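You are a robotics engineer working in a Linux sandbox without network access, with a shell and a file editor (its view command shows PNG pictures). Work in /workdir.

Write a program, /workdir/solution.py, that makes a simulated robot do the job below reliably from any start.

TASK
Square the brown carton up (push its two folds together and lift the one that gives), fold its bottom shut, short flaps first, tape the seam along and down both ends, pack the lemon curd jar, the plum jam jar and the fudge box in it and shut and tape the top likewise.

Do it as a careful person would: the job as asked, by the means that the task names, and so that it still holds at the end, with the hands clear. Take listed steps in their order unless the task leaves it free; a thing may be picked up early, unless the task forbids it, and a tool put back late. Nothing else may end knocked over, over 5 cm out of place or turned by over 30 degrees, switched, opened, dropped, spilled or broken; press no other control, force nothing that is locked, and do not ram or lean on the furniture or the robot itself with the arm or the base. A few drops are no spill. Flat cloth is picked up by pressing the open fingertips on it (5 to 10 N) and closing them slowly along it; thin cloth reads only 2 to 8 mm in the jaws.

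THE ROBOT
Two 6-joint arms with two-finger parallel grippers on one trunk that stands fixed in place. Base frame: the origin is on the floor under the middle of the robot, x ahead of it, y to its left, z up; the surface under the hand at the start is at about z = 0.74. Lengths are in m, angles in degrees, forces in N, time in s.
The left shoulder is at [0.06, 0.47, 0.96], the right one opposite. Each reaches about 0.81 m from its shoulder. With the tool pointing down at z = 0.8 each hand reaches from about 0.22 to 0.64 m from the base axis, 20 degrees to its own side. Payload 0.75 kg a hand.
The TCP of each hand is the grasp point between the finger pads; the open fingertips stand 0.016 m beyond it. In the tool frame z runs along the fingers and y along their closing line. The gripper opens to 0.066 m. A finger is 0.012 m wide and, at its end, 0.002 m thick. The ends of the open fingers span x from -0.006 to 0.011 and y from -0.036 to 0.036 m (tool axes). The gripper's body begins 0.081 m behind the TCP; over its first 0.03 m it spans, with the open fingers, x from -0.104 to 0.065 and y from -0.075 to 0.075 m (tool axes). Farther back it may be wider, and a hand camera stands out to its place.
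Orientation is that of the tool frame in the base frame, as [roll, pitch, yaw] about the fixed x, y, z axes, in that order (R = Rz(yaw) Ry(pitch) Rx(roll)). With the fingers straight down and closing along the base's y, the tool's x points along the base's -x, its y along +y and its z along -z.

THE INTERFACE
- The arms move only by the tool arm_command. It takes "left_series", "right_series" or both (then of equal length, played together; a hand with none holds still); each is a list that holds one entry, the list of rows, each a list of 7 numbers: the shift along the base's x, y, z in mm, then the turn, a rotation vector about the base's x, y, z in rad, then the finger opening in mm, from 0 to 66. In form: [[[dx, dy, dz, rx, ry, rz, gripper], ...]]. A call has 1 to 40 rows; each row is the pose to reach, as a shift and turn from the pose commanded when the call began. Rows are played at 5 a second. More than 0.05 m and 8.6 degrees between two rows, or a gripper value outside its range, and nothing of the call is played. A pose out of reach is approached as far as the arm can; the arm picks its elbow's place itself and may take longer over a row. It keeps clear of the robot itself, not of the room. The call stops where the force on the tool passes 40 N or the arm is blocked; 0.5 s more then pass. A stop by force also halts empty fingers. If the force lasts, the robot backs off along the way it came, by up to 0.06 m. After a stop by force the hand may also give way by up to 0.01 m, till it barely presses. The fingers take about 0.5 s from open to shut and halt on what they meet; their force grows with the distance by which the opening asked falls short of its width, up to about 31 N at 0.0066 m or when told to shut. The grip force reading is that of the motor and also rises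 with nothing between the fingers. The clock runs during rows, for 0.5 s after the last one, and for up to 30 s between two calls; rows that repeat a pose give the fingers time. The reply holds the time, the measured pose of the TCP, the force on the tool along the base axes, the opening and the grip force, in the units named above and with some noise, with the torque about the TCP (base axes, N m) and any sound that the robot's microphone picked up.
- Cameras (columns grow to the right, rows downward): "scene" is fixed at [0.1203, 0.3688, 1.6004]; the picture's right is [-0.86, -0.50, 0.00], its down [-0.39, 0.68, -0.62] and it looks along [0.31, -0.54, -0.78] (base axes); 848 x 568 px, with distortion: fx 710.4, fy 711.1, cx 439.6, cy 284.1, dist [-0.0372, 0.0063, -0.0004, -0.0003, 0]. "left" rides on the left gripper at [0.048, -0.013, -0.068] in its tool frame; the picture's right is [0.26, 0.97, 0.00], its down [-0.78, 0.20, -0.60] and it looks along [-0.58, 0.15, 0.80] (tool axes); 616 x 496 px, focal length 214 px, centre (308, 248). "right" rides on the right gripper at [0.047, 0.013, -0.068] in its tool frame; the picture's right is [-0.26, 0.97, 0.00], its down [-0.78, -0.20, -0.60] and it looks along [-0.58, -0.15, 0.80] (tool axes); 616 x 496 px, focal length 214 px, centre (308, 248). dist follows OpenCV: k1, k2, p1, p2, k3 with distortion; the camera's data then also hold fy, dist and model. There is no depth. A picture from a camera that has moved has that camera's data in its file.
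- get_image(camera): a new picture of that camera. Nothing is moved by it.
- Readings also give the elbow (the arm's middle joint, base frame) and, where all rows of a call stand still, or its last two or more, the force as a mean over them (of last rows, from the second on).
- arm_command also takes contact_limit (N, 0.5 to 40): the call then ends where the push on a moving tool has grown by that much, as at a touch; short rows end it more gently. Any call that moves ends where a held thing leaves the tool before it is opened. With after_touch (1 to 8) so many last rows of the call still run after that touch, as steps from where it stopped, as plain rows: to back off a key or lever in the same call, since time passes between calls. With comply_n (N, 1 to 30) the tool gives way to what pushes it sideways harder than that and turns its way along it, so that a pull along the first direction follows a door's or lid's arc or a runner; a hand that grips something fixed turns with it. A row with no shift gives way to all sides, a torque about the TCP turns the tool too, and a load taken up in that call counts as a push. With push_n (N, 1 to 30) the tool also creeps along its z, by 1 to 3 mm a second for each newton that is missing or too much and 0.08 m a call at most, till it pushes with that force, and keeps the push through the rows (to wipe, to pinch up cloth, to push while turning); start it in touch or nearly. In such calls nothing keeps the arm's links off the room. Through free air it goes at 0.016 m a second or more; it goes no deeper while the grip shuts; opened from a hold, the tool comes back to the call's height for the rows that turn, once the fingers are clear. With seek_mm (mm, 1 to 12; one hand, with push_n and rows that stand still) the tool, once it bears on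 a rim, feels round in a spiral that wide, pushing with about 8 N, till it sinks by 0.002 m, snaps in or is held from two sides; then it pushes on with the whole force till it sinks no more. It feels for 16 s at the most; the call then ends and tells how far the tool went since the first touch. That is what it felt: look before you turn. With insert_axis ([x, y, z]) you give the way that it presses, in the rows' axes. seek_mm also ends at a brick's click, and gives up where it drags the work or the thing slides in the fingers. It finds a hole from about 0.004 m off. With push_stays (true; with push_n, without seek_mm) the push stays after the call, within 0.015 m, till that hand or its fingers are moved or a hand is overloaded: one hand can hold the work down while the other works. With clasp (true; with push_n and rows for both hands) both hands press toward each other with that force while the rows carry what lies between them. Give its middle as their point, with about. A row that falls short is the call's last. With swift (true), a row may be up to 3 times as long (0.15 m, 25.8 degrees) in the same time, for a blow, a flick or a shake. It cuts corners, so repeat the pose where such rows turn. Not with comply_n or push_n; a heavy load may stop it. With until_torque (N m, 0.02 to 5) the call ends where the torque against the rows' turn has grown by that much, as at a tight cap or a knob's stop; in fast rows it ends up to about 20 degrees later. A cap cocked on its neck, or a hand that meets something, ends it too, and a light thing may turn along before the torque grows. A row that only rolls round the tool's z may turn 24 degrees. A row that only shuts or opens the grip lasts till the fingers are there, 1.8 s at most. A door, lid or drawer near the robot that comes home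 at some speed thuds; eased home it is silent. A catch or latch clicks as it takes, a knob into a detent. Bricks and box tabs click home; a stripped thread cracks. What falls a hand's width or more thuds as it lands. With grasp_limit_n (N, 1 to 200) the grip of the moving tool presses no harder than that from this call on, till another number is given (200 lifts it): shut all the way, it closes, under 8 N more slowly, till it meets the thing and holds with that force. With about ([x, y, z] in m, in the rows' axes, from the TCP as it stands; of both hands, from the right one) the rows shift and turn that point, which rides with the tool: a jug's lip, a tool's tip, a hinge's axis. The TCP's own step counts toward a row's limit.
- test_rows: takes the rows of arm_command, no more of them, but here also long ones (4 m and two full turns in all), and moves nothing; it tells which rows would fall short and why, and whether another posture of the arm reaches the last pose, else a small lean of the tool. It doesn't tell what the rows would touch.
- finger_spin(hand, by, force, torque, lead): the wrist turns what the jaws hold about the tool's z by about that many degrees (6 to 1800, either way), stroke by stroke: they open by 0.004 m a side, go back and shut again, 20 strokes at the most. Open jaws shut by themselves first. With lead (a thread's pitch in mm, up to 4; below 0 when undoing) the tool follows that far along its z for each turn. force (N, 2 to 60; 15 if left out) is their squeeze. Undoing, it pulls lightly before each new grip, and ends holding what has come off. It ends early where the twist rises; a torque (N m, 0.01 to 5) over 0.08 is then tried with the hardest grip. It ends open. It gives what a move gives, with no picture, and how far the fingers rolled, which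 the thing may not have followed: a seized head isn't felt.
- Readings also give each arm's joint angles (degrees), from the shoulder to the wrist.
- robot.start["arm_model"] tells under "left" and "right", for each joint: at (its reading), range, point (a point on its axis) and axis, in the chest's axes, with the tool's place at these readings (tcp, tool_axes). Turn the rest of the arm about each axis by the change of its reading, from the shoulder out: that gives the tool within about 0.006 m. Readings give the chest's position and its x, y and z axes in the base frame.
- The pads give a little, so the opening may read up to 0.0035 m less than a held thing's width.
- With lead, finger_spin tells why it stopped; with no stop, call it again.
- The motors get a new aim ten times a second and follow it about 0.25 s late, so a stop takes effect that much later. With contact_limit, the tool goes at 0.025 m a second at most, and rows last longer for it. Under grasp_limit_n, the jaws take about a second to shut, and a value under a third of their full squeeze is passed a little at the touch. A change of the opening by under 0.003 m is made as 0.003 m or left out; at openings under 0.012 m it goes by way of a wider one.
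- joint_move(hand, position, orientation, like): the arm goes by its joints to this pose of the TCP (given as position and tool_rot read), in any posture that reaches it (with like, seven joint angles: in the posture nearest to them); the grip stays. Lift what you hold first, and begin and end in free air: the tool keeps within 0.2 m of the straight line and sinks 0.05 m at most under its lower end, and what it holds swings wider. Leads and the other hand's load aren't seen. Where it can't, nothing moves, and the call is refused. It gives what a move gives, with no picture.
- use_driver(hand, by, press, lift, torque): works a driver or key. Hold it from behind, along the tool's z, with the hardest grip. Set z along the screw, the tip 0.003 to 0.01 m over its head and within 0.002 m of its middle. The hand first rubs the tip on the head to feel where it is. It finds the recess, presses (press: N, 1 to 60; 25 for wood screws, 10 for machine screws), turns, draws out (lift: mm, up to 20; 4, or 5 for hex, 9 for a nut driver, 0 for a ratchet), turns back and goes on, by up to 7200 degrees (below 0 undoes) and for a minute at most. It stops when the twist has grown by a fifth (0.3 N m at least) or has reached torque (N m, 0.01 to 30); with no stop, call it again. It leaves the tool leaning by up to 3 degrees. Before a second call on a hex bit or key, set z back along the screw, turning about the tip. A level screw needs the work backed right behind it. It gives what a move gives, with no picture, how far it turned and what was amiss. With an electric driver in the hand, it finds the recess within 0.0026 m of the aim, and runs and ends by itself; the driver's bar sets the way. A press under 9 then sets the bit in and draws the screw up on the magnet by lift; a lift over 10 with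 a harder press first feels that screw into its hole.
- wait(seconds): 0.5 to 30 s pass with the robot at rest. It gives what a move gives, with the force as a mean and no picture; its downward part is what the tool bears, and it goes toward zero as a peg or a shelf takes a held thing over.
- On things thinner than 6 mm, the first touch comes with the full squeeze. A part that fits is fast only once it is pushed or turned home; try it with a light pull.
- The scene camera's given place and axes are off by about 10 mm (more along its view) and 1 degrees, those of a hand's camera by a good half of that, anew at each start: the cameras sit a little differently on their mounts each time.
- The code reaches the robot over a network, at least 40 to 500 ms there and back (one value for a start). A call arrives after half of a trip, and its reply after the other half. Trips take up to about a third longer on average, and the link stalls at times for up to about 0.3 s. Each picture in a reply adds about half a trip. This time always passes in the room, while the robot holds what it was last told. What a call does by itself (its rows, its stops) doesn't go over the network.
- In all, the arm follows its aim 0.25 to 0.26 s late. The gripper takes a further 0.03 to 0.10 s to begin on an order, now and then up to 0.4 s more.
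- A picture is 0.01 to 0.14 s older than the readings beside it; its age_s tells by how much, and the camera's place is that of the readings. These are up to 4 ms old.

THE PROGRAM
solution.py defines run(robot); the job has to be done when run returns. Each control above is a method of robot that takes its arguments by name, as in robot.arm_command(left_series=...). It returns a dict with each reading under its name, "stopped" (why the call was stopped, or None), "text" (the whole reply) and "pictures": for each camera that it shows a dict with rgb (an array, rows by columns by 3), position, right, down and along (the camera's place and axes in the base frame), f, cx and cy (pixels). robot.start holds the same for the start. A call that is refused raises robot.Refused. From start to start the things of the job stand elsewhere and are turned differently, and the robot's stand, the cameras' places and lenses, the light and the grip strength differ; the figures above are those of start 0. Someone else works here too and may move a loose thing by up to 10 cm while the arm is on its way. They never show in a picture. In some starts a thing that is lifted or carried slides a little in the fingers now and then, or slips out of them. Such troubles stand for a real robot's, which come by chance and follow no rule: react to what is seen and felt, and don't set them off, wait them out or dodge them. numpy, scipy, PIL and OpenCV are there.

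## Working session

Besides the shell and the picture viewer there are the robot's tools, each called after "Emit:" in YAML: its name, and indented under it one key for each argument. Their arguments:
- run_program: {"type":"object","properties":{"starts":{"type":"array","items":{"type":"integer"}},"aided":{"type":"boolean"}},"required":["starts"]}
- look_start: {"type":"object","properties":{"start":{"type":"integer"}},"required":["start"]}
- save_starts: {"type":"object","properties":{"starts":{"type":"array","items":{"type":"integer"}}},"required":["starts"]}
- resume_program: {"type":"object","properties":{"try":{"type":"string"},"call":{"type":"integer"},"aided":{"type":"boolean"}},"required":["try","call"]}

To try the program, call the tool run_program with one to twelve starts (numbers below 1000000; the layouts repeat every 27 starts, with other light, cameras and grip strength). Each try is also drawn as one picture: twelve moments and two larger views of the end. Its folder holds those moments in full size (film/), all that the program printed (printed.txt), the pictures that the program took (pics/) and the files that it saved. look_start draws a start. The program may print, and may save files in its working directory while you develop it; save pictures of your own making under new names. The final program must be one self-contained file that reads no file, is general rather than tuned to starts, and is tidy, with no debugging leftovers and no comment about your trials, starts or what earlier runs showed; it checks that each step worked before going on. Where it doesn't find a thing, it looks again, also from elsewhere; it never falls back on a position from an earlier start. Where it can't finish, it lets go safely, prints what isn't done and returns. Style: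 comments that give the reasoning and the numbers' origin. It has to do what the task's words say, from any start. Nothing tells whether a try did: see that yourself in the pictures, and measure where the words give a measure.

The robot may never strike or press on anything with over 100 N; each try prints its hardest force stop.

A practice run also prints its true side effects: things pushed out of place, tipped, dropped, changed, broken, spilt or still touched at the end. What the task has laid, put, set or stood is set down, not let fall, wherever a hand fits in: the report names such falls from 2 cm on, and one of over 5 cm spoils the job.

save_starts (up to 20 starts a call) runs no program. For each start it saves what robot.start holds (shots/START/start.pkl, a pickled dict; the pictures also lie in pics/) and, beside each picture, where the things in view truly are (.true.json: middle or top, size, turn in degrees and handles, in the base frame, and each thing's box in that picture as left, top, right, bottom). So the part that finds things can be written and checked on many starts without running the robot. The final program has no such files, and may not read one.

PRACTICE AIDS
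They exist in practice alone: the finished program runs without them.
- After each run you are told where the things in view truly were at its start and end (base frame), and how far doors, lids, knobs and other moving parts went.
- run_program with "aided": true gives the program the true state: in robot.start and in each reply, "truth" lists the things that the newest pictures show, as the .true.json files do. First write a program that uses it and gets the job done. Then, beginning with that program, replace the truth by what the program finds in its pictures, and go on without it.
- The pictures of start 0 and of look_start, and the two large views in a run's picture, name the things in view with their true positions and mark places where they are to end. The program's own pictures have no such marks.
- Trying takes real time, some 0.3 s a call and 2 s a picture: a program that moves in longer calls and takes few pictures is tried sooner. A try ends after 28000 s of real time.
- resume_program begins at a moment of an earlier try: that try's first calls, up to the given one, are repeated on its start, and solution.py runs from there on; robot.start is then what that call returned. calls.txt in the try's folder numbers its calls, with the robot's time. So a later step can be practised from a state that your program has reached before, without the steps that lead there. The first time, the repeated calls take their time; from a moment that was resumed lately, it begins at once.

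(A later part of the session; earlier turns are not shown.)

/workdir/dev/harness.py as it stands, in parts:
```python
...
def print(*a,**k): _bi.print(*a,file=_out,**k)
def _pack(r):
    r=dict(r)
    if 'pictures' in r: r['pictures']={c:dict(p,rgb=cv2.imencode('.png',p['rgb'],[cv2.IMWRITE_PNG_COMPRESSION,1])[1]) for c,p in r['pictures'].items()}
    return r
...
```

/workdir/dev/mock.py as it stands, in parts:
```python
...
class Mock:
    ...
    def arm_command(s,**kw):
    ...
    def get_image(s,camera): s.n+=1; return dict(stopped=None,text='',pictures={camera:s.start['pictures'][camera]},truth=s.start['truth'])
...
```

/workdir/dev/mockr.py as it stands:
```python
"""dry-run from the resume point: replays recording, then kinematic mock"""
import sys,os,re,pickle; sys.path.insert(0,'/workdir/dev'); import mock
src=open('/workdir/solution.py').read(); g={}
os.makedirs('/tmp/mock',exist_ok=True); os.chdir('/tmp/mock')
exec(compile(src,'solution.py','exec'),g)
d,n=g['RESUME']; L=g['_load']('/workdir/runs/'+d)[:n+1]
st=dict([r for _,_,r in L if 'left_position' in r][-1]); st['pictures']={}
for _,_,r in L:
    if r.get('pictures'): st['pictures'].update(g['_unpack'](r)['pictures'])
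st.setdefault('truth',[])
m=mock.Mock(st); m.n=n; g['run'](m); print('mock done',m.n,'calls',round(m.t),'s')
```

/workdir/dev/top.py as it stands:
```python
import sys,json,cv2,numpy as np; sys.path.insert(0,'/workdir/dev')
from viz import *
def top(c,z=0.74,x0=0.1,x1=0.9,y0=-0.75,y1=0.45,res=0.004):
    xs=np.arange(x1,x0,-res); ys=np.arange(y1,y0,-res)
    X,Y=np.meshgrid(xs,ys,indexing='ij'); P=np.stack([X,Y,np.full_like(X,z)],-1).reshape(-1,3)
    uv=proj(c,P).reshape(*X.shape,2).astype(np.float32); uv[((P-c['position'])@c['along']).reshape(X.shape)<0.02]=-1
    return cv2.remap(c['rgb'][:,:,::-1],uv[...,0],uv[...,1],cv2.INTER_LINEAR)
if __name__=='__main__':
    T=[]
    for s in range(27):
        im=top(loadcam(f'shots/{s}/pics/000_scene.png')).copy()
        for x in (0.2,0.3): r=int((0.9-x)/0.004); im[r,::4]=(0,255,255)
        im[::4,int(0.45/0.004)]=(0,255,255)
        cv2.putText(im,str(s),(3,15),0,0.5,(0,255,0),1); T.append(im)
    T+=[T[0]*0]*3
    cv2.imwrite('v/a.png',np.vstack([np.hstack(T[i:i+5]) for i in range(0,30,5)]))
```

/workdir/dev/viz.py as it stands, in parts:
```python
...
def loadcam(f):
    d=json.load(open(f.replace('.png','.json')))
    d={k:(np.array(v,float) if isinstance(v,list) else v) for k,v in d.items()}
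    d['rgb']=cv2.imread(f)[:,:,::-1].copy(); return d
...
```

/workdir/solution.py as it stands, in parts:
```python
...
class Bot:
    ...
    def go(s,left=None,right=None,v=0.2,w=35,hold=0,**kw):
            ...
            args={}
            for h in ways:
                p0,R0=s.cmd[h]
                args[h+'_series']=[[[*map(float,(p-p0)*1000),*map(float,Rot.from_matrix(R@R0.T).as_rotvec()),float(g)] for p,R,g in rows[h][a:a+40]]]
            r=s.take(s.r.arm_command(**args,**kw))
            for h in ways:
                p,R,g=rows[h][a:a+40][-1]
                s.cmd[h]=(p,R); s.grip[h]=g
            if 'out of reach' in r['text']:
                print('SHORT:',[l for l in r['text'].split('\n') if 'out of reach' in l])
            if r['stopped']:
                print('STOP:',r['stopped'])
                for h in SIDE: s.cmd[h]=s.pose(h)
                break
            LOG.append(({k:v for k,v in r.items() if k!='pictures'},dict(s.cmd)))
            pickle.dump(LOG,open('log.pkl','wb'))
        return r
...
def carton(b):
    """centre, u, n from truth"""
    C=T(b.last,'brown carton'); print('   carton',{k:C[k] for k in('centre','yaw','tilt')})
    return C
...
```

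```bash
cd /workdir; python3 dev/top.py; cat dev/viz.py
```

```text
import json,cv2,numpy as np
def loadcam(f):
    d=json.load(open(f.replace('.png','.json')))
    d={k:(np.array(v,float) if isinstance(v,list) else v) for k,v in d.items()}
    d['rgb']=cv2.imread(f)[:,:,::-1].copy(); return d
def proj(c,P):
    P=np.atleast_2d(P)-c['position']; z=P@c['along']; x=P@c['right']/z; y=P@c['down']/z
    if 'dist' in c:
        k1,k2,p1,p2,k3=c['dist']; r=x*x+y*y; g=1+k1*r+k2*r*r+k3*r**3
        x,y=x*g+2*p1*x*y+p2*(r+2*x*x),y*g+p1*(r+2*y*y)+2*p2*x*y
    return np.stack([c['cx']+c['f']*x,c['cy']+c.get('fy',c['f'])*y],-1)
```

View /workdir/v/a.png

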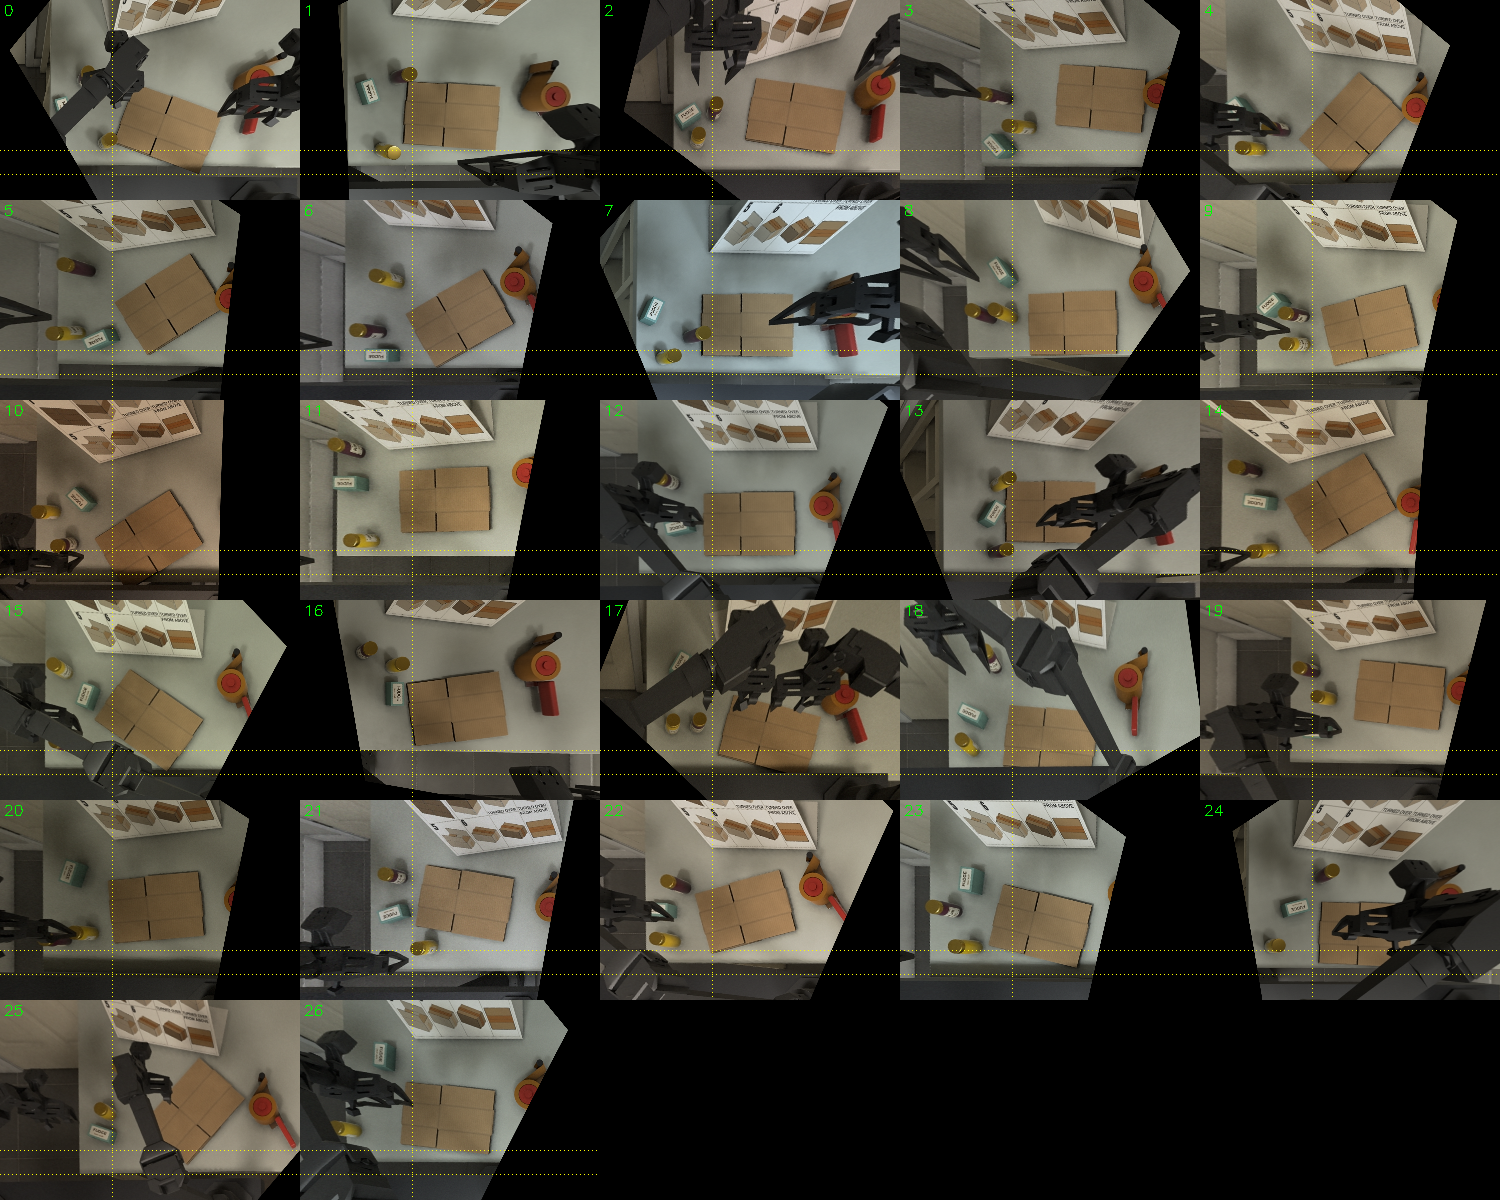

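```bash
cd /workdir; python3 - <<'E'
import sys; sys.path.insert(0,'dev')
from top import *
T=[]
for s in (0,1,2,7,13,16,17,15):
    im=top(loadcam(f'shots/{s}/pics/000_scene.png'),x0=0.0,x1=1.0,y0=-1.5,y1=0.45,res=0.005).copy()
    for x in (0.3,0.55): r=int((1.0-x)/0.005); im[r,::4]=(0,255,255)
    for y in (0,-0.75,-1.0): im[::4,int((0.45-y)/0.005)]=(0,255,255)
    cv2.putText(im,str(s),(3,15),0,0.5,(0,255,0),1); T.append(im)
cv2.imwrite('v/a.png',np.vstack([np.hstack(T[i:i+4]) for i in range(0,8,4)]))
E
```

```text
(no output)
```

View /workdir/v/a.png

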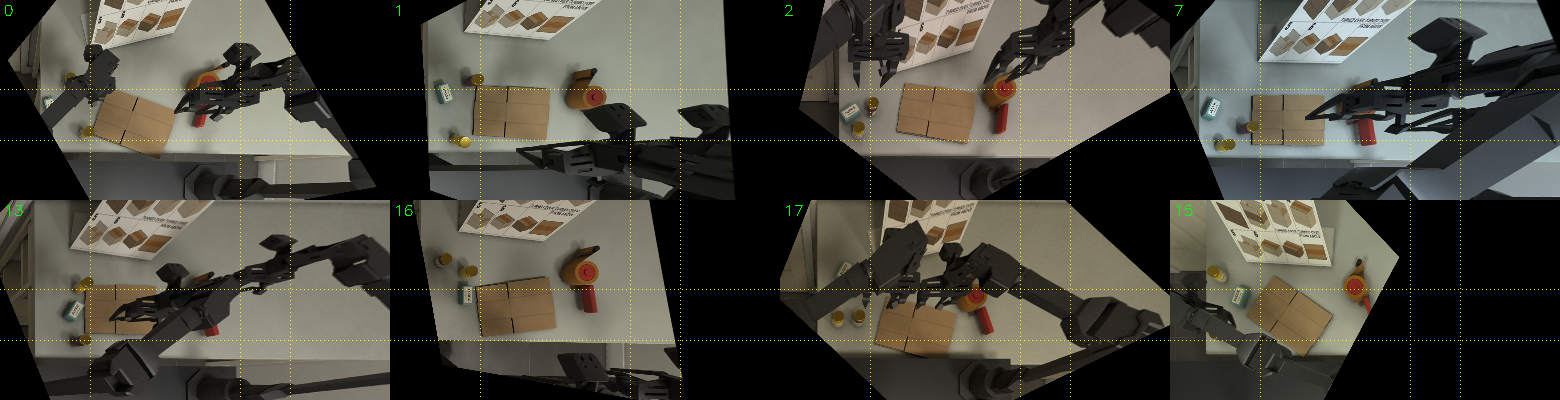

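```bash
cd /workdir; python3 - <<'E'
import json,pickle,numpy as np
np.set_printoptions(precision=2,suppress=True)
for i in range(27):
    s=pickle.load(open(f'shots/{i}/start.pkl','rb')); j=json.load(open(f'shots/{i}/pics/000_scene.true.json'))
    if isinstance(j,dict): j=j.get('things',j)
    z=[t['centre'][2] for t in j if 'jar' in t['name']]
    c=s['pictures']['scene']
    print(i,np.array(c['position']),np.array(c['along']),round(c['f']),np.array(s['left_position']),np.array(s['right_position']),z[:1],round(s['pictures']['left']['f']))
print(s.keys(), c.keys(), s['pictures']['left'].keys())
for t in j:
    if 'jar' in t['name'] or 'fudge' in t['name']: print(t)
E
```

```text
0 [0.12 0.37 1.6 ] [ 0.31 -0.54 -0.78] 710 [0.39 0.14 0.96] [ 0.32 -0.16  1.07] [0.772] 214
1 [0.43 0.63 1.42] [ 0.04 -0.75 -0.66] 740 [0.33 0.13 1.04] [ 0.32 -0.14  1.  ] [0.772] 214
2 [-0.08  0.17  1.48] [ 0.56 -0.43 -0.71] 699 [0.35 0.06 1.02] [ 0.35 -0.33  1.03] [0.772] 214
3 [ 0.3  -0.91  1.37] [ 0.21  0.77 -0.61] 696 [0.35 0.06 1.  ] [ 0.41 -0.38  1.08] [0.772] 214
4 [ 0.21 -0.67  1.53] [ 0.24  0.62 -0.75] 759 [0.33 0.13 1.03] [ 0.33 -0.13  1.03] [0.772] 214
5 [ 0.38 -0.84  1.36] [ 0.09  0.82 -0.57] 649 [0.35 0.06 0.99] [ 0.4  -0.31  1.09] [0.772] 214
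6 [ 0.3  -0.85  1.41] [ 0.16  0.79 -0.6 ] 664 [0.33 0.11 1.04] [ 0.31 -0.16  1.05] [0.772] 214
7 [0.16 0.69 1.41] [ 0.31 -0.73 -0.61] 750 [0.3  0.18 1.07] [ 0.28 -0.07  1.08] [0.772] 214
8 [ 0.07 -0.74  1.43] [ 0.43  0.62 -0.66] 683 [0.35 0.07 1.02] [ 0.35 -0.22  1.07] [0.772] 214
9 [ 0.3  -0.78  1.45] [ 0.16  0.73 -0.66] 631 [0.34 0.11 1.  ] [ 0.36 -0.22  1.05] [0.772] 214
10 [ 0.43 -0.64  1.59] [ 0.02  0.59 -0.81] 710 [0.32 0.14 1.01] [ 0.34 -0.1   1.03] [0.772] 214
11 [ 0.31 -0.99  1.55] [ 0.16  0.81 -0.56] 759 [0.36 0.2  1.  ] [ 0.27 -0.09  1.06] [0.772] 214
12 [ 0.17 -0.88  1.83] [ 0.24  0.62 -0.74] 759 [0.33 0.12 1.02] [ 0.37 -0.19  1.03] [0.772] 214
13 [0.11 0.83 1.63] [ 0.3  -0.73 -0.61] 759 [0.32 0.14 1.03] [ 0.45 -0.28  0.98] [0.772] 214
14 [ 0.41 -0.68  1.47] [ 0.05  0.71 -0.7 ] 586 [0.27 0.11 1.07] [ 0.33 -0.11  1.04] [0.772] 214
15 [ 0.   -0.76  1.86] [ 0.3   0.57 -0.77] 759 [0.4  0.19 0.98] [ 0.27 -0.09  1.06] [0.772] 214
16 [0.52 0.55 1.47] [ 0.12 -0.67 -0.74] 757 [0.32 0.16 1.07] [ 0.32 -0.14  1.03] [0.772] 214
17 [-0.01  0.23  1.62] [ 0.44 -0.42 -0.79] 670 [0.28 0.06 1.07] [ 0.32 -0.14  0.99] [0.772] 214
18 [-0.37 -0.55  1.69] [ 0.66  0.38 -0.65] 759 [0.37 0.19 1.02] [ 0.27 -0.09  1.08] [0.772] 214
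19 [ 0.31 -0.99  1.75] [ 0.16  0.67 -0.72] 759 [0.34 0.09 1.01] [ 0.35 -0.32  1.08] [0.772] 214
20 [ 0.32 -0.78  1.51] [ 0.14  0.7  -0.7 ] 709 [0.34 0.11 1.  ] [ 0.32 -0.15  1.02] [0.772] 214
21 [ 0.42 -0.81  1.57] [ 0.12  0.65 -0.75] 622 [0.35 0.07 0.96] [ 0.33 -0.25  1.05] [0.772] 214
22 [ 0.14 -0.97  1.7 ] [ 0.3   0.69 -0.66] 759 [0.41 0.23 1.02] [ 0.33 -0.13  1.03] [0.772] 214
23 [ 0.27 -0.7   1.42] [ 0.17  0.74 -0.65] 712 [0.37 0.19 0.98] [ 0.27 -0.11  1.08] [0.772] 214
24 [0.28 0.5  1.45] [ 0.12 -0.67 -0.73] 679 [0.34 0.1  1.02] [ 0.37 -0.19  0.99] [0.772] 214
25 [-0.13 -0.92  2.19] [ 0.38  0.45 -0.81] 759 [0.35 0.02 0.99] [ 0.39 -0.33  1.05] [0.772] 214
26 [ 0.2  -0.72  1.5 ] [ 0.34  0.66 -0.67] 682 [0.26 0.12 1.09] [ 0.38 -0.17  0.96] [0.772] 214
dict_keys(['stopped', 'text', 'time', 'left_position', 'left_tool_rot', 'left_wrist_force', 'left_moment', 'left_gripper_width', 'left_finger_force', 'left_joint angles', 'left_elbow', 'right_position', 'right_tool_rot', 'right_wrist_force', 'right_moment', 'right_gripper_width', 'right_finger_force', 'right_joint angles', 'right_elbow', 'chest position', 'chest axes', 'pictures', 'arm_model']) dict_keys(['position', 'right', 'down', 'along', 'f', 'cx', 'cy', 'fy', 'dist', 'model', 'age_s', 'rgb']) dict_keys(['position', 'right', 'down', 'along', 'f', 'cx', 'cy', 'age_s', 'rgb'])
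{'name': 'lemon curd jar', 'centre': [0.349, 0.218, 0.772], 'size': [0.053, 0.053, 0.064], 'yaw': -124.0, 'tilt': 0, 'foot_top_z': [0.74, 0.804], 'box': [263, 214, 299, 260]}
{'name': 'plum jam jar', 'centre': [0.496, 0.131, 0.772], 'size': [0.053, 0.053, 0.064], 'yaw': -8.0, 'tilt': 0, 'foot_top_z': [0.74, 0.804]}
{'name': 'fudge box', 'centre': [0.63, 0.078, 0.757], 'size': [0.09, 0.05, 0.035], 'yaw': 176.0, 'tilt': 0, 'foot_top_z': [0.74, 0.775], 'box': [434, 217, 493, 262]}
```

```bash
mkdir -p /workdir/src; cd /workdir/src; cat > a_head.py <<'E'
"""Square up a flat carton, tape its bottom, pack three goods, and tape its top.

The order of work:
  1. The goods wait on the free table beyond the tape gun, so that both hands have room.
  2. The flat carton is slid to where both arms reach its folds, and squared up.
  3. It is stood bottom up; the bottom is shut, short flaps first, and taped.
  4. It is turned over and packed; the top is shut and taped, and the gun is put back.

Lengths are in m, angles in degrees, forces in N and finger openings in mm. A pose is
(position, rotation matrix). For the carton, u runs along its length and n = Z x u.
"""
import cv2
import numpy as np
from scipy.spatial.transform import Rotation

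X, Y, Z = np.eye(3)
TABLE = 0.74
SIDE = {"left": 1, "right": -1}


class Trouble(Exception):
    """A step did not work out. Whoever catches this looks again and retries, or gives up."""


# ---------------------------------------------------------------- geometry

def cosd(angle):
    return np.cos(np.radians(angle))


def sind(angle):
    return np.sin(np.radians(angle))


def unit(v):
    return np.asarray(v, float) / np.linalg.norm(v)


def heading(yaw):
    return np.array([cosd(yaw), sind(yaw), 0.0])


def yaw_of(v):
    return np.degrees(np.arctan2(v[1], v[0]))


def wrap(angle, period=360):
    return (angle + period / 2) % period - period / 2


def level(p, z=0.0):
    return np.array([p[0], p[1], z])


def from_vector(v):
    return cv2.Rodrigues(np.array(v, float))[0]


def to_vector(R):
    return Rotation.from_matrix(R).as_rotvec()


def about(axis, angle):
    return from_vector(unit(axis) * np.radians(angle))


def frame(z, y):
    """The tool's rotation with the fingers along z and closing as near to y as they can."""
    z = unit(z)
    y = unit(y - z * (y @ z))
    return np.column_stack([np.cross(y, z), y, z])


def slanted(ahead, dip, camera_up):
    """Fingers side by side that point along `ahead` and dip below it by an angle."""
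    z = ahead * cosd(dip) - Z * sind(dip)
    return frame(z, np.cross(ahead, Z) * (1 if camera_up else -1))


E
cat > b_arms.py <<'E'
# ---------------------------------------------------------------- the arms

# The links, from robot.start["arm_model"]. The third joint does not exist on these arms.
UPPER_ARM, FOREARM, HAND = np.array([0.06, 0, 0.3]), 0.3, 0.1997
LOW = np.array([-175, -104, -1, 2, -175, -105, -175])
HIGH = np.array([175, 70, 1, 178, 175, 126, 175])
# Joint stiffness in N m/rad, from how far the readings trail the command under known loads.
STIFFNESS = np.array([68, 140, 1, 250, 40, 55, 5.0])
# Points on the fingertips' ends, in tool axes: their middle, and the edge where the rubber
# pad comes to the end. The other edge is slippery plastic.
TIP = np.array([0.0025, 0, 0.016])
PAD_EDGE = np.array([-0.006, 0, 0.016])


def shoulder(hand):
    return np.array([0.06, 0.47 * SIDE[hand], 0.96])


def forward(hand, q):
    mirror = -SIDE[hand]
    waist = about(Z, mirror * q[0])
    forearm = waist @ about(Y, q[1] + q[3])
    R = forearm @ about(Z, mirror * q[4]) @ about(Y, q[5]) @ about(Z, mirror * q[6])
    elbow = shoulder(hand) + waist @ about(Y, q[1]) @ UPPER_ARM
    return elbow + FOREARM * forearm[:, 2] + HAND * R[:, 2], R


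def inverse(hand, p, R):
    """The joint angles for a pose, with the elbow up and the wrist bent forward."""
    w = p - HAND * R[:, 2] - shoulder(hand)
    upper = np.linalg.norm(UPPER_ARM)
    bend = (w @ w - upper ** 2 - FOREARM ** 2) / (2 * upper * FOREARM)
    if abs(bend) > 1:
        raise Trouble(f"the {hand} hand cannot reach {np.round(p, 2)}")
    elbow, offset = np.degrees(np.arccos(bend)), yaw_of(UPPER_ARM[[2, 0]])
    lift = (yaw_of([w[2], np.hypot(w[0], w[1])]) - offset
            - yaw_of([upper + FOREARM * bend, FOREARM * sind(elbow)]))
    W = (about(Z, yaw_of(w)) @ about(Y, lift + elbow + offset)).T @ R
    mirror = -SIDE[hand]
    return np.array([mirror * yaw_of(w), lift, 0, elbow + offset, mirror * yaw_of(W[:, 2]),
                     np.degrees(np.arccos(np.clip(W[2, 2], -1, 1))),
                     mirror * yaw_of([-W[2, 0], W[2, 1]])])


def comfortable(hand, p, R):
    """Whether a pose is clear of the limits, of the arm's full stretch (0.606 m from shoulder
    to wrist) and of the straight wrist, where the arm stalls."""
    if np.linalg.norm(p - HAND * R[:, 2] - shoulder(hand)) > 0.585:
        return False
    q = inverse(hand, p, R)
    return q[5] > 20 and np.delete(np.minimum(q - LOW, HIGH - q), 2).min() > 10


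def loaded(hand, p, R, force, moment=(0, 0, 0)):
    """The pose to command so that the soft joints push with this force when the tool is at p."""
    q = inverse(hand, p, R)
    give = np.zeros(7)
    for joint in (0, 1, 3, 4, 5, 6):
        p1, R1 = forward(hand, q + 0.01 * np.eye(7)[joint])
        torque = ((p1 - p) @ force + to_vector(R1 @ R.T) @ moment) / np.radians(0.01)
        give[joint] = np.degrees(torque / STIFFNESS[joint])
    return forward(hand, q + give)


def touching(hand, point, R, tip, force=(0, 0, 0)):
    """The pose that puts a point of the fingers on `point`, pushing with a force."""
    return loaded(hand, point - R @ tip, R, np.array(force, float))


def raised(pose, height):
    return pose[0] + height * Z, pose[1]


def together(steps):
    """A list of {hand: pose} as {hand: list of poses}."""
    return {hand: [step[hand] for step in steps] for hand in steps[0]}


class Arms:
    """Moves the hands to poses in the room.

    The hands truly lie some millimetres and degrees from where they are read. `error` holds
    that difference as the pictures last showed it, and every command makes up for it.
    """

    def __init__(self, robot):
        self.robot = robot
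        self.reading = robot.start
        self.command = {hand: self.read(hand) for hand in SIDE}
        self.opening = {hand: min(66, self.width(hand)) for hand in SIDE}
        self.error = {hand: (np.zeros(3), np.eye(3)) for hand in SIDE}
        self.sounds = []

    def read(self, hand):
        angles = self.reading[hand + "_tool_rot"]
        return (np.array(self.reading[hand + "_position"], float),
                Rotation.from_euler("xyz", angles, degrees=True).as_matrix())

    def width(self, hand):
        return 1000 * self.reading[hand + "_gripper_width"]

    def in_room(self, hand, pose):
        shift, turn = self.error[hand]
        return pose[0] + shift, turn @ pose[1]

    def as_read(self, hand, pose):
        shift, turn = self.error[hand]
        return pose[0] - shift, turn.T @ pose[1]

    def pose(self, hand):
        """Where the hand has got to."""
        return self.in_room(hand, self.read(hand))

    def aim(self, hand):
        """Where the hand was last told to go."""
        return self.in_room(hand, self.command[hand])

    def go(self, speed=0.2, turn=40, hold=0, **ways):
        """Moves the named hands in straight lines through poses, which may have the finger
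        opening as a third entry. `hold` repeats the last row, to give the fingers time."""
        ways = {hand: way if isinstance(way, list) else [way] for hand, way in ways.items()}
        rows = {hand: [(*self.command[hand], self.opening[hand])] for hand in ways}
        for i in range(max(map(len, ways.values()))):
            legs = {}
            for hand, way in ways.items():
                goal, (p0, R0, opening) = way[min(i, len(way) - 1)], rows[hand][-1]
                p1, R1 = self.as_read(hand, goal)
                legs[hand] = p0, R0, p1 - p0, to_vector(R1 @ R0.T), (*goal, opening)[2]
            seconds = max(max(np.linalg.norm(leg[2]) / speed,
                              np.degrees(np.linalg.norm(leg[3])) / turn) for leg in legs.values())
            count = max(1, int(np.ceil(5 * seconds - 1e-6)))
            for hand, (p0, R0, shift, spin, opening) in legs.items():
                rows[hand] += [(p0 + f * shift, from_vector(f * spin) @ R0, opening)
                               for f in np.arange(1, count + 1) / count]
        rows = {hand: way[1:] + way[-1:] * hold for hand, way in rows.items()}
        for first in range(0, max(map(len, rows.values())), 40):
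            self.play({hand: way[first:first + 40] for hand, way in rows.items()})

    def play(self, rows):
        series = {}
        for hand, way in rows.items():
            p0, R0 = self.command[hand]
            series[hand + "_series"] = [[np.r_[1000 * (p - p0), to_vector(R @ R0.T), opening].tolist()
                                         for p, R, opening in way]]
        try:
            self.reading = self.robot.arm_command(**series)
        except self.robot.Refused as refusal:
            raise Trouble(f"a move was refused: {refusal}")
        for hand, way in rows.items():
            self.command[hand], self.opening[hand] = way[-1][:2], way[-1][2]
        text = self.reading["text"]
        for line in text.splitlines():
            if line.startswith("heard:"):
                self.sounds += line[6:].replace(",", " ").split()
        if self.reading["stopped"] or "out of reach" in text:
            # The robot then takes the measured poses as the commanded ones.
            self.command = {hand: self.read(hand) for hand in SIDE}
            raise Trouble(self.reading["stopped"] or "a pose was out of reach")

    def swing(self, **goals):
        """Moves through free air joint by joint, which keeps clear of the straight wrist and
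        of the joints' limits. The tool never dips below the lower end of its way."""
        ends = {hand: (inverse(hand, *self.aim(hand)), inverse(hand, *goal[:2]))
                for hand, goal in goals.items()}
        count = int(max(np.abs(q1 - q0).max() for q0, q1 in ends.values()) / 12) + 1
        ways = {}
        for hand, (q0, q1) in ends.items():
            floor = min(self.aim(hand)[0][2], goals[hand][0][2])
            poses = [forward(hand, q0 + (q1 - q0) * (i + 1) / count) for i in range(count)]
            ways[hand] = [(level(p, max(p[2], floor)), R, *goals[hand][2:]) for p, R in poses]
        self.go(speed=0.245, turn=42.5, **ways)

    def settle(self, rounds=2, **goals):
        """Takes out what friction and weight leave between the command and the hand."""
        for _ in range(rounds):
            miss = {hand: goal[0] - self.pose(hand)[0] for hand, goal in goals.items()}
            if max(np.linalg.norm(m) for m in miss.values()) < 0.002:
                break
            self.go(speed=0.05, **{hand: (self.aim(hand)[0] + miss[hand], *goal[1:])
                                   for hand, goal in goals.items()})

    def shift(self, speed=0.15, **shifts):
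        self.go(speed, **{hand: (self.aim(hand)[0] + shift, self.aim(hand)[1])
                          for hand, shift in shifts.items()})

    def rise(self, height, hands=SIDE):
        """Lifts the hands that are below this height straight up to it."""
        gaps = {hand: height - self.aim(hand)[0][2] for hand in hands}
        shifts = {hand: gap * Z for hand, gap in gaps.items() if gap > 0.005}
        if shifts:
            self.shift(**shifts)

    def grip(self, hand, opening):
        self.go(hold=2, **{hand: (*self.aim(hand), opening)})


E
cat > d_job.py <<'E'
# ---------------------------------------------------------------- the job

CLEAR = 0.99    # fingertips at this height pass over the carton with its flaps up (0.99 bottom up)
# Out of the other arm's way, with the fingers down.
REST = {hand: (np.array([0.30, 0.42 * side, 1.04]), frame(-Z, Y), 66) for hand, side in SIDE.items()}
# Where the carton lies to be squared (the middle of its lower long wall): both arms reach its
# folds, and the right hand has 0.13 m between its fold and the nearest place of the gun.
SQUARING_PLACE, SQUARING_YAW = np.array([0.40, -0.03, 0]), -90
# Where it stands while both hands crease the bottom's short flaps.
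CREASING_PLACE = np.array([0.41, -0.08, 0])
# Where it stands for taping and packing. With the seam at this yaw the right arm stays short
# of its full stretch and of its straight wrist all along the strip.
WORK_PLACE, WORK_YAW = np.array([0.40, -0.10, 0]), -25


def hand_outline():
    """Points on the open gripper, in tool axes: fingers, their rail, the camera and its mount."""
    points = []
    for z, x, y in ((0.016, 0.011, 0.036), (-0.015, 0.019, 0.049), (-0.045, 0.027, 0.062),
                    (-0.065, 0.027, 0.075)):
        points += [(a * x, b * y, z) for a in (-1, 0, 1) for b in (-1, 1)]
    for x, z in ((0.06, -0.065), (-0.06, -0.09), (-0.115, -0.09), (-0.115, -0.13)):
        points += [(x, y, z) for y in (-0.03, 0, 0.03)]
    return np.array(points)


def clearance(pose, others):
    """How far the gripper stays from the table, the leaflet and the other goods."""
    points = pose[0] + hand_outline() @ pose[1].T
    gaps = [points[6:, 2].min() - TABLE]
    for other in others:
        local = np.abs((points - other.centre) @ other.axes) - other.size / 2
        gaps.append(np.linalg.norm(np.maximum(local, 0), axis=1).min())
    return min(gaps)


class Job:
    def __init__(self, robot):
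        self.arms = Arms(robot)
        self.eyes = Eyes(self.arms)

    # ------------------------------------------------------------ the goods

    def best_grip(self, hand, good, others, tilts):
        """The grip, in the good's axes, that has the most room and the least tilt; or None.

        The fingers close level, across the fudge box or the jar, and take it near its top so
        that the hand stays high in the carton. Tilting about the closing line adds reach.
        """
        best = None
        for yaw in good.closing_yaws():
            for tilt in tilts:
                R = about(heading(yaw), tilt) @ frame(-Z, heading(yaw))
                pose = level(good.centre, good.top - 0.008 - 0.0002 * abs(tilt)), R
                if not (comfortable(hand, *pose) and comfortable(hand, *raised(pose, 0.1))):
                    continue
                room = clearance(pose, others)
                score = 2000 * min(room, 0.025) - abs(tilt) - abs(inverse(hand, *pose)[6]) / 20
                if room > 0.004 and (best is None or score > best[0]):
                    best = score, pose
        return best and best[1]

    def pick(self, hand, name, pose):
        """Takes a good and lifts it over the others. Returns the hand's pose in its axes."""
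        arms, good = self.arms, self.eyes.goods[name]
        grip = pose[0] - good.centre
        arms.swing(**{hand: (*raised(pose, 0.1), 66)})
        seen = self.eyes.good(name, hand)
        if np.linalg.norm(seen.centre - good.centre) > 0.03:
            raise Trouble(f"the {name} is not where it was")
        R = about(Z, seen.turn_from(good)) @ pose[1]
        arms.go(0.1, **{hand: (seen.centre + grip + 0.04 * Z, R)})
        seen = self.eyes.good(name, hand)
        pose = seen.centre + grip, about(Z, seen.turn_from(good)) @ pose[1]
        arms.settle(**{hand: raised(pose, 0.035)})
        arms.shift(0.08, **{hand: -0.035 * Z})
        arms.settle(1, **{hand: pose})
        arms.grip(hand, 0)
        if abs(arms.width(hand) - 1000 * seen.width) > 7:
            raise Trouble(f"the fingers missed the {name}")
        p, R = arms.pose(hand)
        arms.shift(0.1, **{hand: 0.1 * Z})
        return seen.axes.T @ (p - seen.centre), seen.axes.T @ R

    def put(self, hand, pose):
        """Sets down what the hand holds, from above this pose, and lifts the hand clear."""
        arms = self.arms
        arms.go(0.12, **{hand: raised(pose, 0.02)})
        arms.settle(1, **{hand: raised(pose, 0.02)})
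        arms.shift(0.04, **{hand: -0.026 * Z})
        arms.grip(hand, 66)
        arms.shift(0.12, **{hand: 0.1 * Z})

    def move_good(self, hand, name, pose, place):
        """Carries a good to a free place on the table, keeping the hand's tilt."""
        arms, good = self.arms, self.eyes.goods[name]
        offset, R = self.pick(hand, name, pose)
        # It turns with the arm's waist, and the fudge box ends square to the right arm.
        yaw = good.yaw + yaw_of(place - shoulder(hand)) - yaw_of(good.centre - shoulder(hand))
        if hand == "left":
            yaw += wrap(yaw_of(place - shoulder("right")) - yaw, 180) * (not good.round)
        axes = about(Z, yaw)
        goal = level(place, good.centre[2]) + axes @ offset, axes @ R
        arms.swing(**{hand: raised(goal, 0.1)})
        self.put(hand, goal)
        good.move_to(level(place, good.centre[2]), axes)
        self.eyes.good(name, hand)

    def clear_goods(self):
        """Stands the goods beyond the gun, where the right hand can take them from above."""
        arms, goods = self.arms, self.eyes.goods
        beyond = self.eyes.gun.centre[1] - 0.22
        places = [np.array([x, beyond - y, 0]) for x, y in ((0.36, 0.11), (0.47, 0), (0.36, 0))]
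        while True:
            waiting = [name for name in goods if goods[name].centre[1] > beyond + 0.1]
            if not waiting:
                return
            name = min(waiting, key=lambda k: np.linalg.norm(goods[k].centre - shoulder("right")))
            others = [good for key, good in goods.items() if key != name]
            pose = self.best_grip("right", goods[name], others, range(-40, 41, 10))
            if pose:
                hand, place = "right", places[3 - len(waiting)]
            else:
                hand, place = "left", self.handover_place(others)
                pose = self.best_grip("left", goods[name], others, range(-50, 51, 10))
                if not pose:
                    raise Trouble(f"no hand can take the {name}")
            self.make_way(hand)
            self.move_good(hand, name, pose, place)

    def handover_place(self, others):
        """A free place that both arms reach: left of the carton and 0.03 m inside the table's
        nearest edges."""
        def room(place):
            gaps = [np.linalg.norm(level(other.centre) - place) - 0.08 for other in others]
            return min(gaps + [self.eyes.carton.distance(place) - 0.03, 0.03])
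        places = [np.array([x, y, 0]) for x in np.arange(0.33, 0.48, 0.02)
                  for y in np.arange(0, 0.15, 0.02)]
        return max(places, key=lambda p: 10 * room(p) - np.linalg.norm(p - level(shoulder("right"))))

    def make_way(self, hand):
        """Takes the other hand to its own side."""
        other = "left" if hand == "right" else "right"
        if self.arms.aim(other)[0][1] * SIDE[other] < 0.35:
            self.arms.swing(**{other: REST[other]})

    # ------------------------------------------------------------ squaring

    def slide_flat(self):
        """Slides the flat carton under the right fingertips' pads, which grip it better than
        the table does, to where it is squared."""
        arms, eyes = self.arms, self.eyes
        for _ in range(4):
            flat = eyes.carton
            turn = wrap(SQUARING_YAW - flat.yaw)
            if np.linalg.norm(level(flat.centre) - SQUARING_PLACE) < 0.025 and abs(turn) < 8:
                return
            self.make_way("right")
            # The middle of the whole flat blank lies half a short wall right of its lower wall's.
            start = level(flat.centre + WIDTH / 2 * flat.u, TABLE + 0.011)
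            goal = level(SQUARING_PLACE + WIDTH / 2 * heading(SQUARING_YAW), start[2])
            R = slanted(heading(yaw_of(start - shoulder("right")) - turn / 2), 70, True)
            arms.swing(right=(*touching("right", start + 0.12 * Z, R, PAD_EDGE), 66))
            flat = eyes.flat("right")
            start, turn = level(flat.centre + WIDTH / 2 * flat.u, start[2]), wrap(SQUARING_YAW - flat.yaw)
            arms.go(0.12, right=touching("right", start + 0.015 * Z, R, PAD_EDGE))
            arms.go(0.05, right=touching("right", start, R, PAD_EDGE, -7 * Z))
            drag = 3 * unit(goal - start)
            arms.go(0.08, 20, right=[touching("right", start + f * (goal - start), about(Z, f * turn) @ R,
                                              PAD_EDGE, f * drag - 7 * Z) for f in (0.25, 0.5, 0.75, 1)])
            p, R = arms.pose("right")
            arms.go(0.1, right=[(p, R), (p + 0.14 * Z, R)])
            flat.move_to(goal - WIDTH / 2 * heading(SQUARING_YAW), SQUARING_YAW)
            eyes.flat("right")
        raise Trouble("the flat carton does not come to where it can be squared")

    def square_up(self):
        """Pushes the two folds together, lifts the right one and takes it well past square,
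        since card springs back to about 0.58 of the angle that it was folded to."""
        arms, eyes = self.arms, self.eyes

        def poses(left, right, left_force=0 * Z, right_force=0 * Z):
            u = eyes.carton.u
            return {"left": touching("left", left, frame(u * sind(38) - Z * cosd(38), -Z), TIP, left_force),
                    "right": touching("right", right, frame(-u * sind(38) - Z * cosd(38), Z), TIP, right_force)}

        def folds():
            flat = eyes.carton
            hinge = level(flat.centre + LENGTH / 2 * flat.u, TABLE + 0.002)
            return flat.u, hinge - (LENGTH + 0.004) * flat.u, hinge, hinge + (WIDTH + 0.004) * flat.u

        u, left, hinge, right = folds()
        arms.swing(**{h: (*raised(p, 0.1), 0) for h, p in poses(left - 0.01 * u, right + 0.01 * u).items()})
        eyes.flat("left", "right")
        u, left, hinge, right = folds()
        outside = poses(left - 0.012 * u, right + 0.012 * u)
        arms.go(0.12, **{h: raised(p, 0.02) for h, p in outside.items()})
        # The folds are only 0.01 m thick, so the fingertips feel for the table first.
        arms.go(0.04, **{h: raised(p, -0.014) for h, p in outside.items()})
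        for hand, pose in outside.items():
            shift, turn = arms.error[hand]
            arms.error[hand] = shift + (pose[0][2] - 0.002 - arms.pose(hand)[0][2]) * Z, turn
        arms.settle(**{h: raised(p, 0.002) for h, p in outside.items()})
        arms.settle(3, **poses(left, right))
        start = arms.pose("right")[0][2]
        for push, lift in ((8, 0), (8, 0.02), (11, 0.02), (14, 0.02), (17, 0.02), (20, 0.02)):
            arms.go(0.04, **poses(left, right + lift * Z, push * u, -push * u))
            if arms.pose("right")[0][2] > start + 0.01:
                break

        def arc(angle):
            return hinge + (WIDTH + 0.004) * (u * cosd(angle) + Z * sind(angle))

        # The push that holds the fold on the fingertip falls as the carton opens.
        arms.go(0.06, **together([poses(left, arc(angle), push * u, push * unit(left - arc(angle)))
                                  for angle, push in ((15, 11), (30, 8), (45, 6), (60, 5), (75, 4), (86, 3))]))
        # From here on the right hand presses down, and the left one gets out of the wall's way.
        arms.go(0.05, **poses(left, arc(86), 2 * u, -4 * Z - 3 * u))
        arms.go(0.12, left=[poses(left + away, right)["left"] for away in
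                            (0.01 * Z - 0.02 * u, 0.1 * Z - 0.04 * u, 0.22 * Z - 0.15 * u)])
        way = [poses(left, arc(a), right_force=4 * unit(hinge - arc(a)) - 2 * u) for a in (95, 105)]
        way += [poses(left, arc(a), right_force=-7 * Z - 1.5 * u) for a in (115, 125, 135, 143, 150)]
        way += [poses(left, arc(a) + h * Z) for a, h in
                ((135, 0.01), (120, 0.01), (105, 0.01), (90, 0.01), (80, 0.03), (70, 0.1))]
        arms.go(0.07, right=together(way)["right"])

    # ------------------------------------------------------------ turning it over

    def clasp(self, point, axis, half, camera, tilt, gap=0.0, force=0.0):
        """Both hands on opposite walls, `half` either side of a point; `axis` points left.

        The shut left fingers are the pivot and the open right ones turn the carton: three
        points, which all bear. Each tool leans so that its pads touch, not its plastic.
        `camera` is the side of the right hand that its camera is on.
        """
        z = axis * cosd(tilt) + camera * sind(tilt)
        right = frame(z, np.cross(z, camera))
        return {"left": touching("left", point + (half + gap) * axis, slanted(-axis, 35, False),
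                                 PAD_EDGE, -force * axis),
                "right": touching("right", point - (half + gap) * axis, right, PAD_EDGE, force * axis)}

    def turn_over(self, state, half, opening, take, put, turn, tilts):
        """Clasps the carton, turns it about the line between the hands and sets it down.

        `take` is a function of the seen carton that gives the point to clasp, the clasp's axis
        and the right camera's side; `put` holds the point and the axis at the end.
        """
        arms, squeeze = self.arms, 6
        point, axis, camera = take(self.eyes.carton)
        over = self.clasp(level(point, 1.0), axis, half, camera, tilts[0], 0.07)
        arms.swing(left=(*over["left"], 0), right=(*over["right"], opening))
        arms.go(0.15, **self.clasp(point + 0.03 * Z, axis, half, camera, tilts[0], 0.07))
        point, axis, camera = take(self.eyes.box(state, "left", "right"))
        arms.go(0.08, **together([self.clasp(point, axis, half, camera, tilts[0], gap) for gap in (0.03, 0)]))
        arms.go(0.05, **self.clasp(point, axis, half, camera, tilts[0], force=squeeze))
        arms.go(0.06, **self.clasp(point + 0.04 * Z, axis, half, camera, tilts[0], force=squeeze))
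        self.eyes.check_lifted(state)
        # At this height the corner farthest from the axis, 0.18 m, clears the table.
        high, goal = level(put[0], TABLE + 0.21), put[1]
        camera = about(Z, yaw_of(goal) - yaw_of(axis)) @ camera
        way = [self.clasp(high, goal, half, about(goal, a) @ camera, tilts[0], force=squeeze)
               for a in np.linspace(0, turn, abs(turn) // 8 + 1)]
        camera = about(goal, turn) @ camera
        low = put[0] + 0.015 * Z
        way += [self.clasp(high + f * (low - high), goal, half, camera, tilts[0] + f * (tilts[1] - tilts[0]),
                           force=squeeze) for f in (0.25, 0.5, 0.75, 1)]
        arms.go(0.1, **together(way))
        arms.go(0.04, **self.clasp(put[0] - 0.008 * Z, goal, half, camera, tilts[1], force=squeeze))
        arms.go(0.05, **self.clasp(put[0] + 0.005 * Z, goal, half, camera, tilts[1], 0.03))
        arms.go(0.15, **self.clasp(level(put[0], CLEAR), goal, half, camera, tilts[1], 0.07))

    def stand_bottom_up(self):
        """A quarter turn by the end walls brings the flaps that face the robot to the top."""
        def take(box):
            return level(box.centre, TABLE + WIDTH / 2 + 0.005), -box.u, -Z
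        put = level(CREASING_PLACE, BOTTOM_UP - WALL / 2), Y
        self.turn_over("lying", LENGTH / 2 + CARD, 46, take, put, 90, (15, 15))
        self.eyes.carton.move_to(CREASING_PLACE, -90)

    def stand_upright(self):
        """Half a turn by the long walls. The hands take them 0.028 m from the taped bottom, so
        that the camera's mount clears the table before, and the camera itself after."""
        def take(box):
            return level(box.centre, BOTTOM_UP - 0.028), box.n, Z
        put = level(WORK_PLACE, TABLE + 0.03), heading(WORK_YAW + 90)
        self.turn_over("taped", WIDTH / 2 + CARD, 66, take, put, -180, (7, 35))
        self.eyes.carton.move_to(WORK_PLACE, WORK_YAW)

    # ------------------------------------------------------------ the flaps

    def creasing(self, hand, top, inward, s, height, opening=66, push=0.0, press=0.0):
        """The outer finger at s from a short flap's hinge and the other one inside the carton."""
        box = self.eyes.carton
        R = frame(-Z + 0.18 * inward + 0.15 * box.n, -box.u)
        point = level(box.centre, top - CARD + height) + (s - LENGTH / 2) * inward
        tip = TIP + Y * np.sign(R[:, 1] @ inward) * opening / 2000
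        return (*touching(hand, point, R, tip, push * inward - press * Z), opening)

    @staticmethod
    def fold_arc(moment, angles=(0, 20, 45, 70, 90), radii=(0.056,) * 5):
        """Places (s, height) and forces (push, press) of a fingertip that folds a flap."""
        return [(r * sind(a), r * cosd(a) + 0.002, (moment / r * min(1, a / 20) + 1) * cosd(a),
                 (moment / r + 2) * sind(a)) for a, r in zip(angles, radii)]

    def crease(self, top, ends, holding=None):
        """Folds short flaps down and pinches them against their walls, so that they stay shut
        by themselves: a long flap jams on one that has sprung back by more than 9 degrees.

        `ends` gives each creasing hand's way into the carton. `holding(s, height, push, press)`
        is the left hand's pose where it folds the other flap just level and keeps it there.
        """
        arms = self.arms

        def poses(s, height, push=0.0, press=0.0, opening=66):
            return {hand: self.creasing(hand, top, inward, s, height, opening, push, press)
                    for hand, inward in ends.items()}

        way = [(-0.025, 0.055, 0, 0)] + self.fold_arc(SHORT_MOMENT, radii=(0.055,) * 3 + (0.052, 0.045))
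        arms.go(0.07, **together([dict(poses(*step), **({"left": holding(*step)} if holding else {}))
                                  for step in way]))
        arms.go(0.06, **poses(0.042, -0.028, press=6, opening=60))
        for s, opening in ((0.03, 40), (0.02, 26), (0.014, 19), (0.01, 14)):
            arms.go(0.03, hold=1, **poses(s, -0.028, press=6, opening=opening))
        arms.go(0.08, **poses(0.04, -0.022, press=4, opening=60))
        arms.go(0.15, **together([poses(0.04, 0.04), poses(-0.03, 0.11)]))

    def crease_bottom(self):
        arms = self.arms

        def ends():
            return {hand: side * self.eyes.carton.u for hand, side in SIDE.items()}
        arms.swing(**{h: self.creasing(h, BOTTOM_UP, inward, -0.04, 0.11) for h, inward in ends().items()})
        self.eyes.box("bottom up", "left", "right")
        self.crease(BOTTOM_UP, ends())
        self.eyes.box("creased", "left", "right")

    def turn_to_work_place(self):
        """The right hand takes the near long flap and turns the carton by it."""
        arms = self.arms

        def way():
            box = self.eyes.carton
            turn = wrap(WORK_YAW + 3 - box.yaw, 180)    # the soft wrist leaves it 3 degrees short
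            return [(level(box.centre + f * (WORK_PLACE - box.centre), BOTTOM_UP + 0.023)
                     - about(Z, f * turn) @ box.n * (WIDTH + CARD) / 2, about(Z, f * turn) @ frame(-Z, -box.n))
                    for f in np.linspace(0, 1, 10)]
        arms.swing(left=(np.array([0.38, 0.15, 1.05]), slanted(-Y, 40, True)),
                   right=(*raised(way()[0], 0.085), 50))
        self.eyes.box("creased", "right")
        arms.go(0.1, right=way()[0])
        arms.grip("right", 0)
        arms.go(0.1, 30, right=way())
        arms.grip("right", 30)
        arms.shift(right=0.09 * Z)
        self.eyes.carton.move_to(WORK_PLACE, WORK_YAW)

    def across(self, top, s, height, dip, push=0.0, press=0.0):
        """The left fingertips, side by side, at s from the left long flap's hinge. They stay on
        the near half of the carton, since the tape starts at the far end."""
        box = self.eyes.carton
        point = level(box.centre, top + height) + ((WIDTH + CARD) / 2 - s) * box.n - 0.04 * box.u
        return (*touching("left", point, slanted(-box.n, dip, True), PAD_EDGE, -push * box.n - press * Z), 50)

    def straddling(self, top, along, s, height, push=0.0, press=0.0):
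        """The right hand's upper fingertip at s from the right long flap's hinge. When that flap
        is shut, the lower one lies on the wall and backs the carton against the left hand."""
        box = self.eyes.carton
        point = level(box.centre, top + height) + (s - (WIDTH + CARD) / 2) * box.n + along * box.u
        R = frame(box.n * cosd(50) - Z * sind(50), box.n)
        return (*touching("right", point, R, TIP + 0.033 * Y, push * box.n - press * Z), 66)

    def shut_long_flaps(self, top, along, lead_in, let_go):
        """Folds the right long flap while the left hand steadies the carton. That hand then lets
        go, folds the left one and slides on over the seam, to keep both down."""
        arms = self.arms
        arms.go(0.08, right=[self.straddling(top, along, *step) for step in
                             lead_in + self.fold_arc(LONG_MOMENT, radii=(0.058,) * 3 + (0.051, 0.05))])
        let_go()
        arms.swing(left=self.across(top, lead_in[0][0] - 0.02, 0.1, 35))
        arms.go(0.08, left=[self.across(top, s, height, 35, push, press)
                            for s, height, push, press in lead_in + self.fold_arc(LONG_MOMENT)])
        arms.go(0.08, left=[self.across(top, 0.06, 0.008, 28, press=3), self.across(top, 0.097, 0.008, 24, press=3),
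                            self.across(top, 0.097, 0.002, 24, press=15)])
        arms.go(right=[self.straddling(top, along, 0.02, 0.03), self.straddling(top, along, -0.06, 0.11)])

    def shut_bottom(self):
        """The empty carton would tip under the right hand's push, so the left one first holds it
        by its own flap."""
        arms = self.arms

        def clamp(height):
            box = self.eyes.carton
            point = level(box.centre, BOTTOM_UP + 0.025 + height) + (WIDTH + CARD) / 2 * box.n
            return point - (0.04 + 0.4 * height) * box.u, frame(-Z + 0.6 * box.u, -box.n)

        def let_go():
            arms.grip("left", 30)
            arms.go(left=[clamp(0.08), (clamp(0.09)[0] + 0.05 * self.eyes.carton.n, clamp(0)[1])])

        arms.swing(left=(*clamp(0.085), 50), right=self.straddling(BOTTOM_UP, -0.04, -0.06, 0.11))
        self.eyes.box("creased", "left", "right")
        arms.go(0.1, left=clamp(0))
        arms.grip("left", 0)
        self.shut_long_flaps(BOTTOM_UP, -0.04, [(-0.03, 0.06, 0, 0)], let_go)

    def spread_long_flaps(self):
        """Folds both long top flaps outward at once; they rest 55 degrees out, which lets the
        gripper's camera and mount come down far enough to set the goods on the floor."""
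        arms = self.arms

        def poses(s, height, push=0.0, press=0.0):
            box, out = self.eyes.carton, {}
            for hand, side in SIDE.items():
                R = frame(-Z - (0.6 if hand == "left" else 0.3) * side * box.n, box.n)
                point = level(box.centre, UPRIGHT + height) + (WIDTH / 2 + s) * side * box.n
                out[hand] = (*touching(hand, point, R, TIP - 0.033 * side * Y, push * side * box.n - press * Z), 66)
            return out
        arms.swing(**poses(-0.02, 0.14))
        self.eyes.box("upright", "left", "right")
        way = [(-0.02, 0.11), (-0.02, 0.055)] + self.fold_arc(LONG_MOMENT, (0, 20, 45, 70, 90, 105), (0.055,) * 6)
        way += [(0.055, 0.01), (0.04, 0.05), (0.03, 0.15)]
        arms.go(0.08, **together([poses(*step) for step in way]))
        self.eyes.box("spread", "left", "right")

    def shut_top(self):
        """The goods leave room to crease only the far short flap; the left hand keeps the near one
        down, one fingertip by its hinge, until the right long flap lies over both."""
        arms = self.arms

        def holding(s, height, push=0.0, press=0.0):
            box = self.eyes.carton
            point = level(box.centre, UPRIGHT - CARD + height) + (1.2 * s - LENGTH / 2) * box.u + 0.035 * box.n
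            return (*touching("left", point, slanted(-box.n, 70, True), PAD_EDGE - 0.024 * Y,
                              push * box.u - 1.5 * press * Z), 44)

        def let_go():
            arms.go(left=[holding(0.045, 0.04), holding(0.045, 0.14)])

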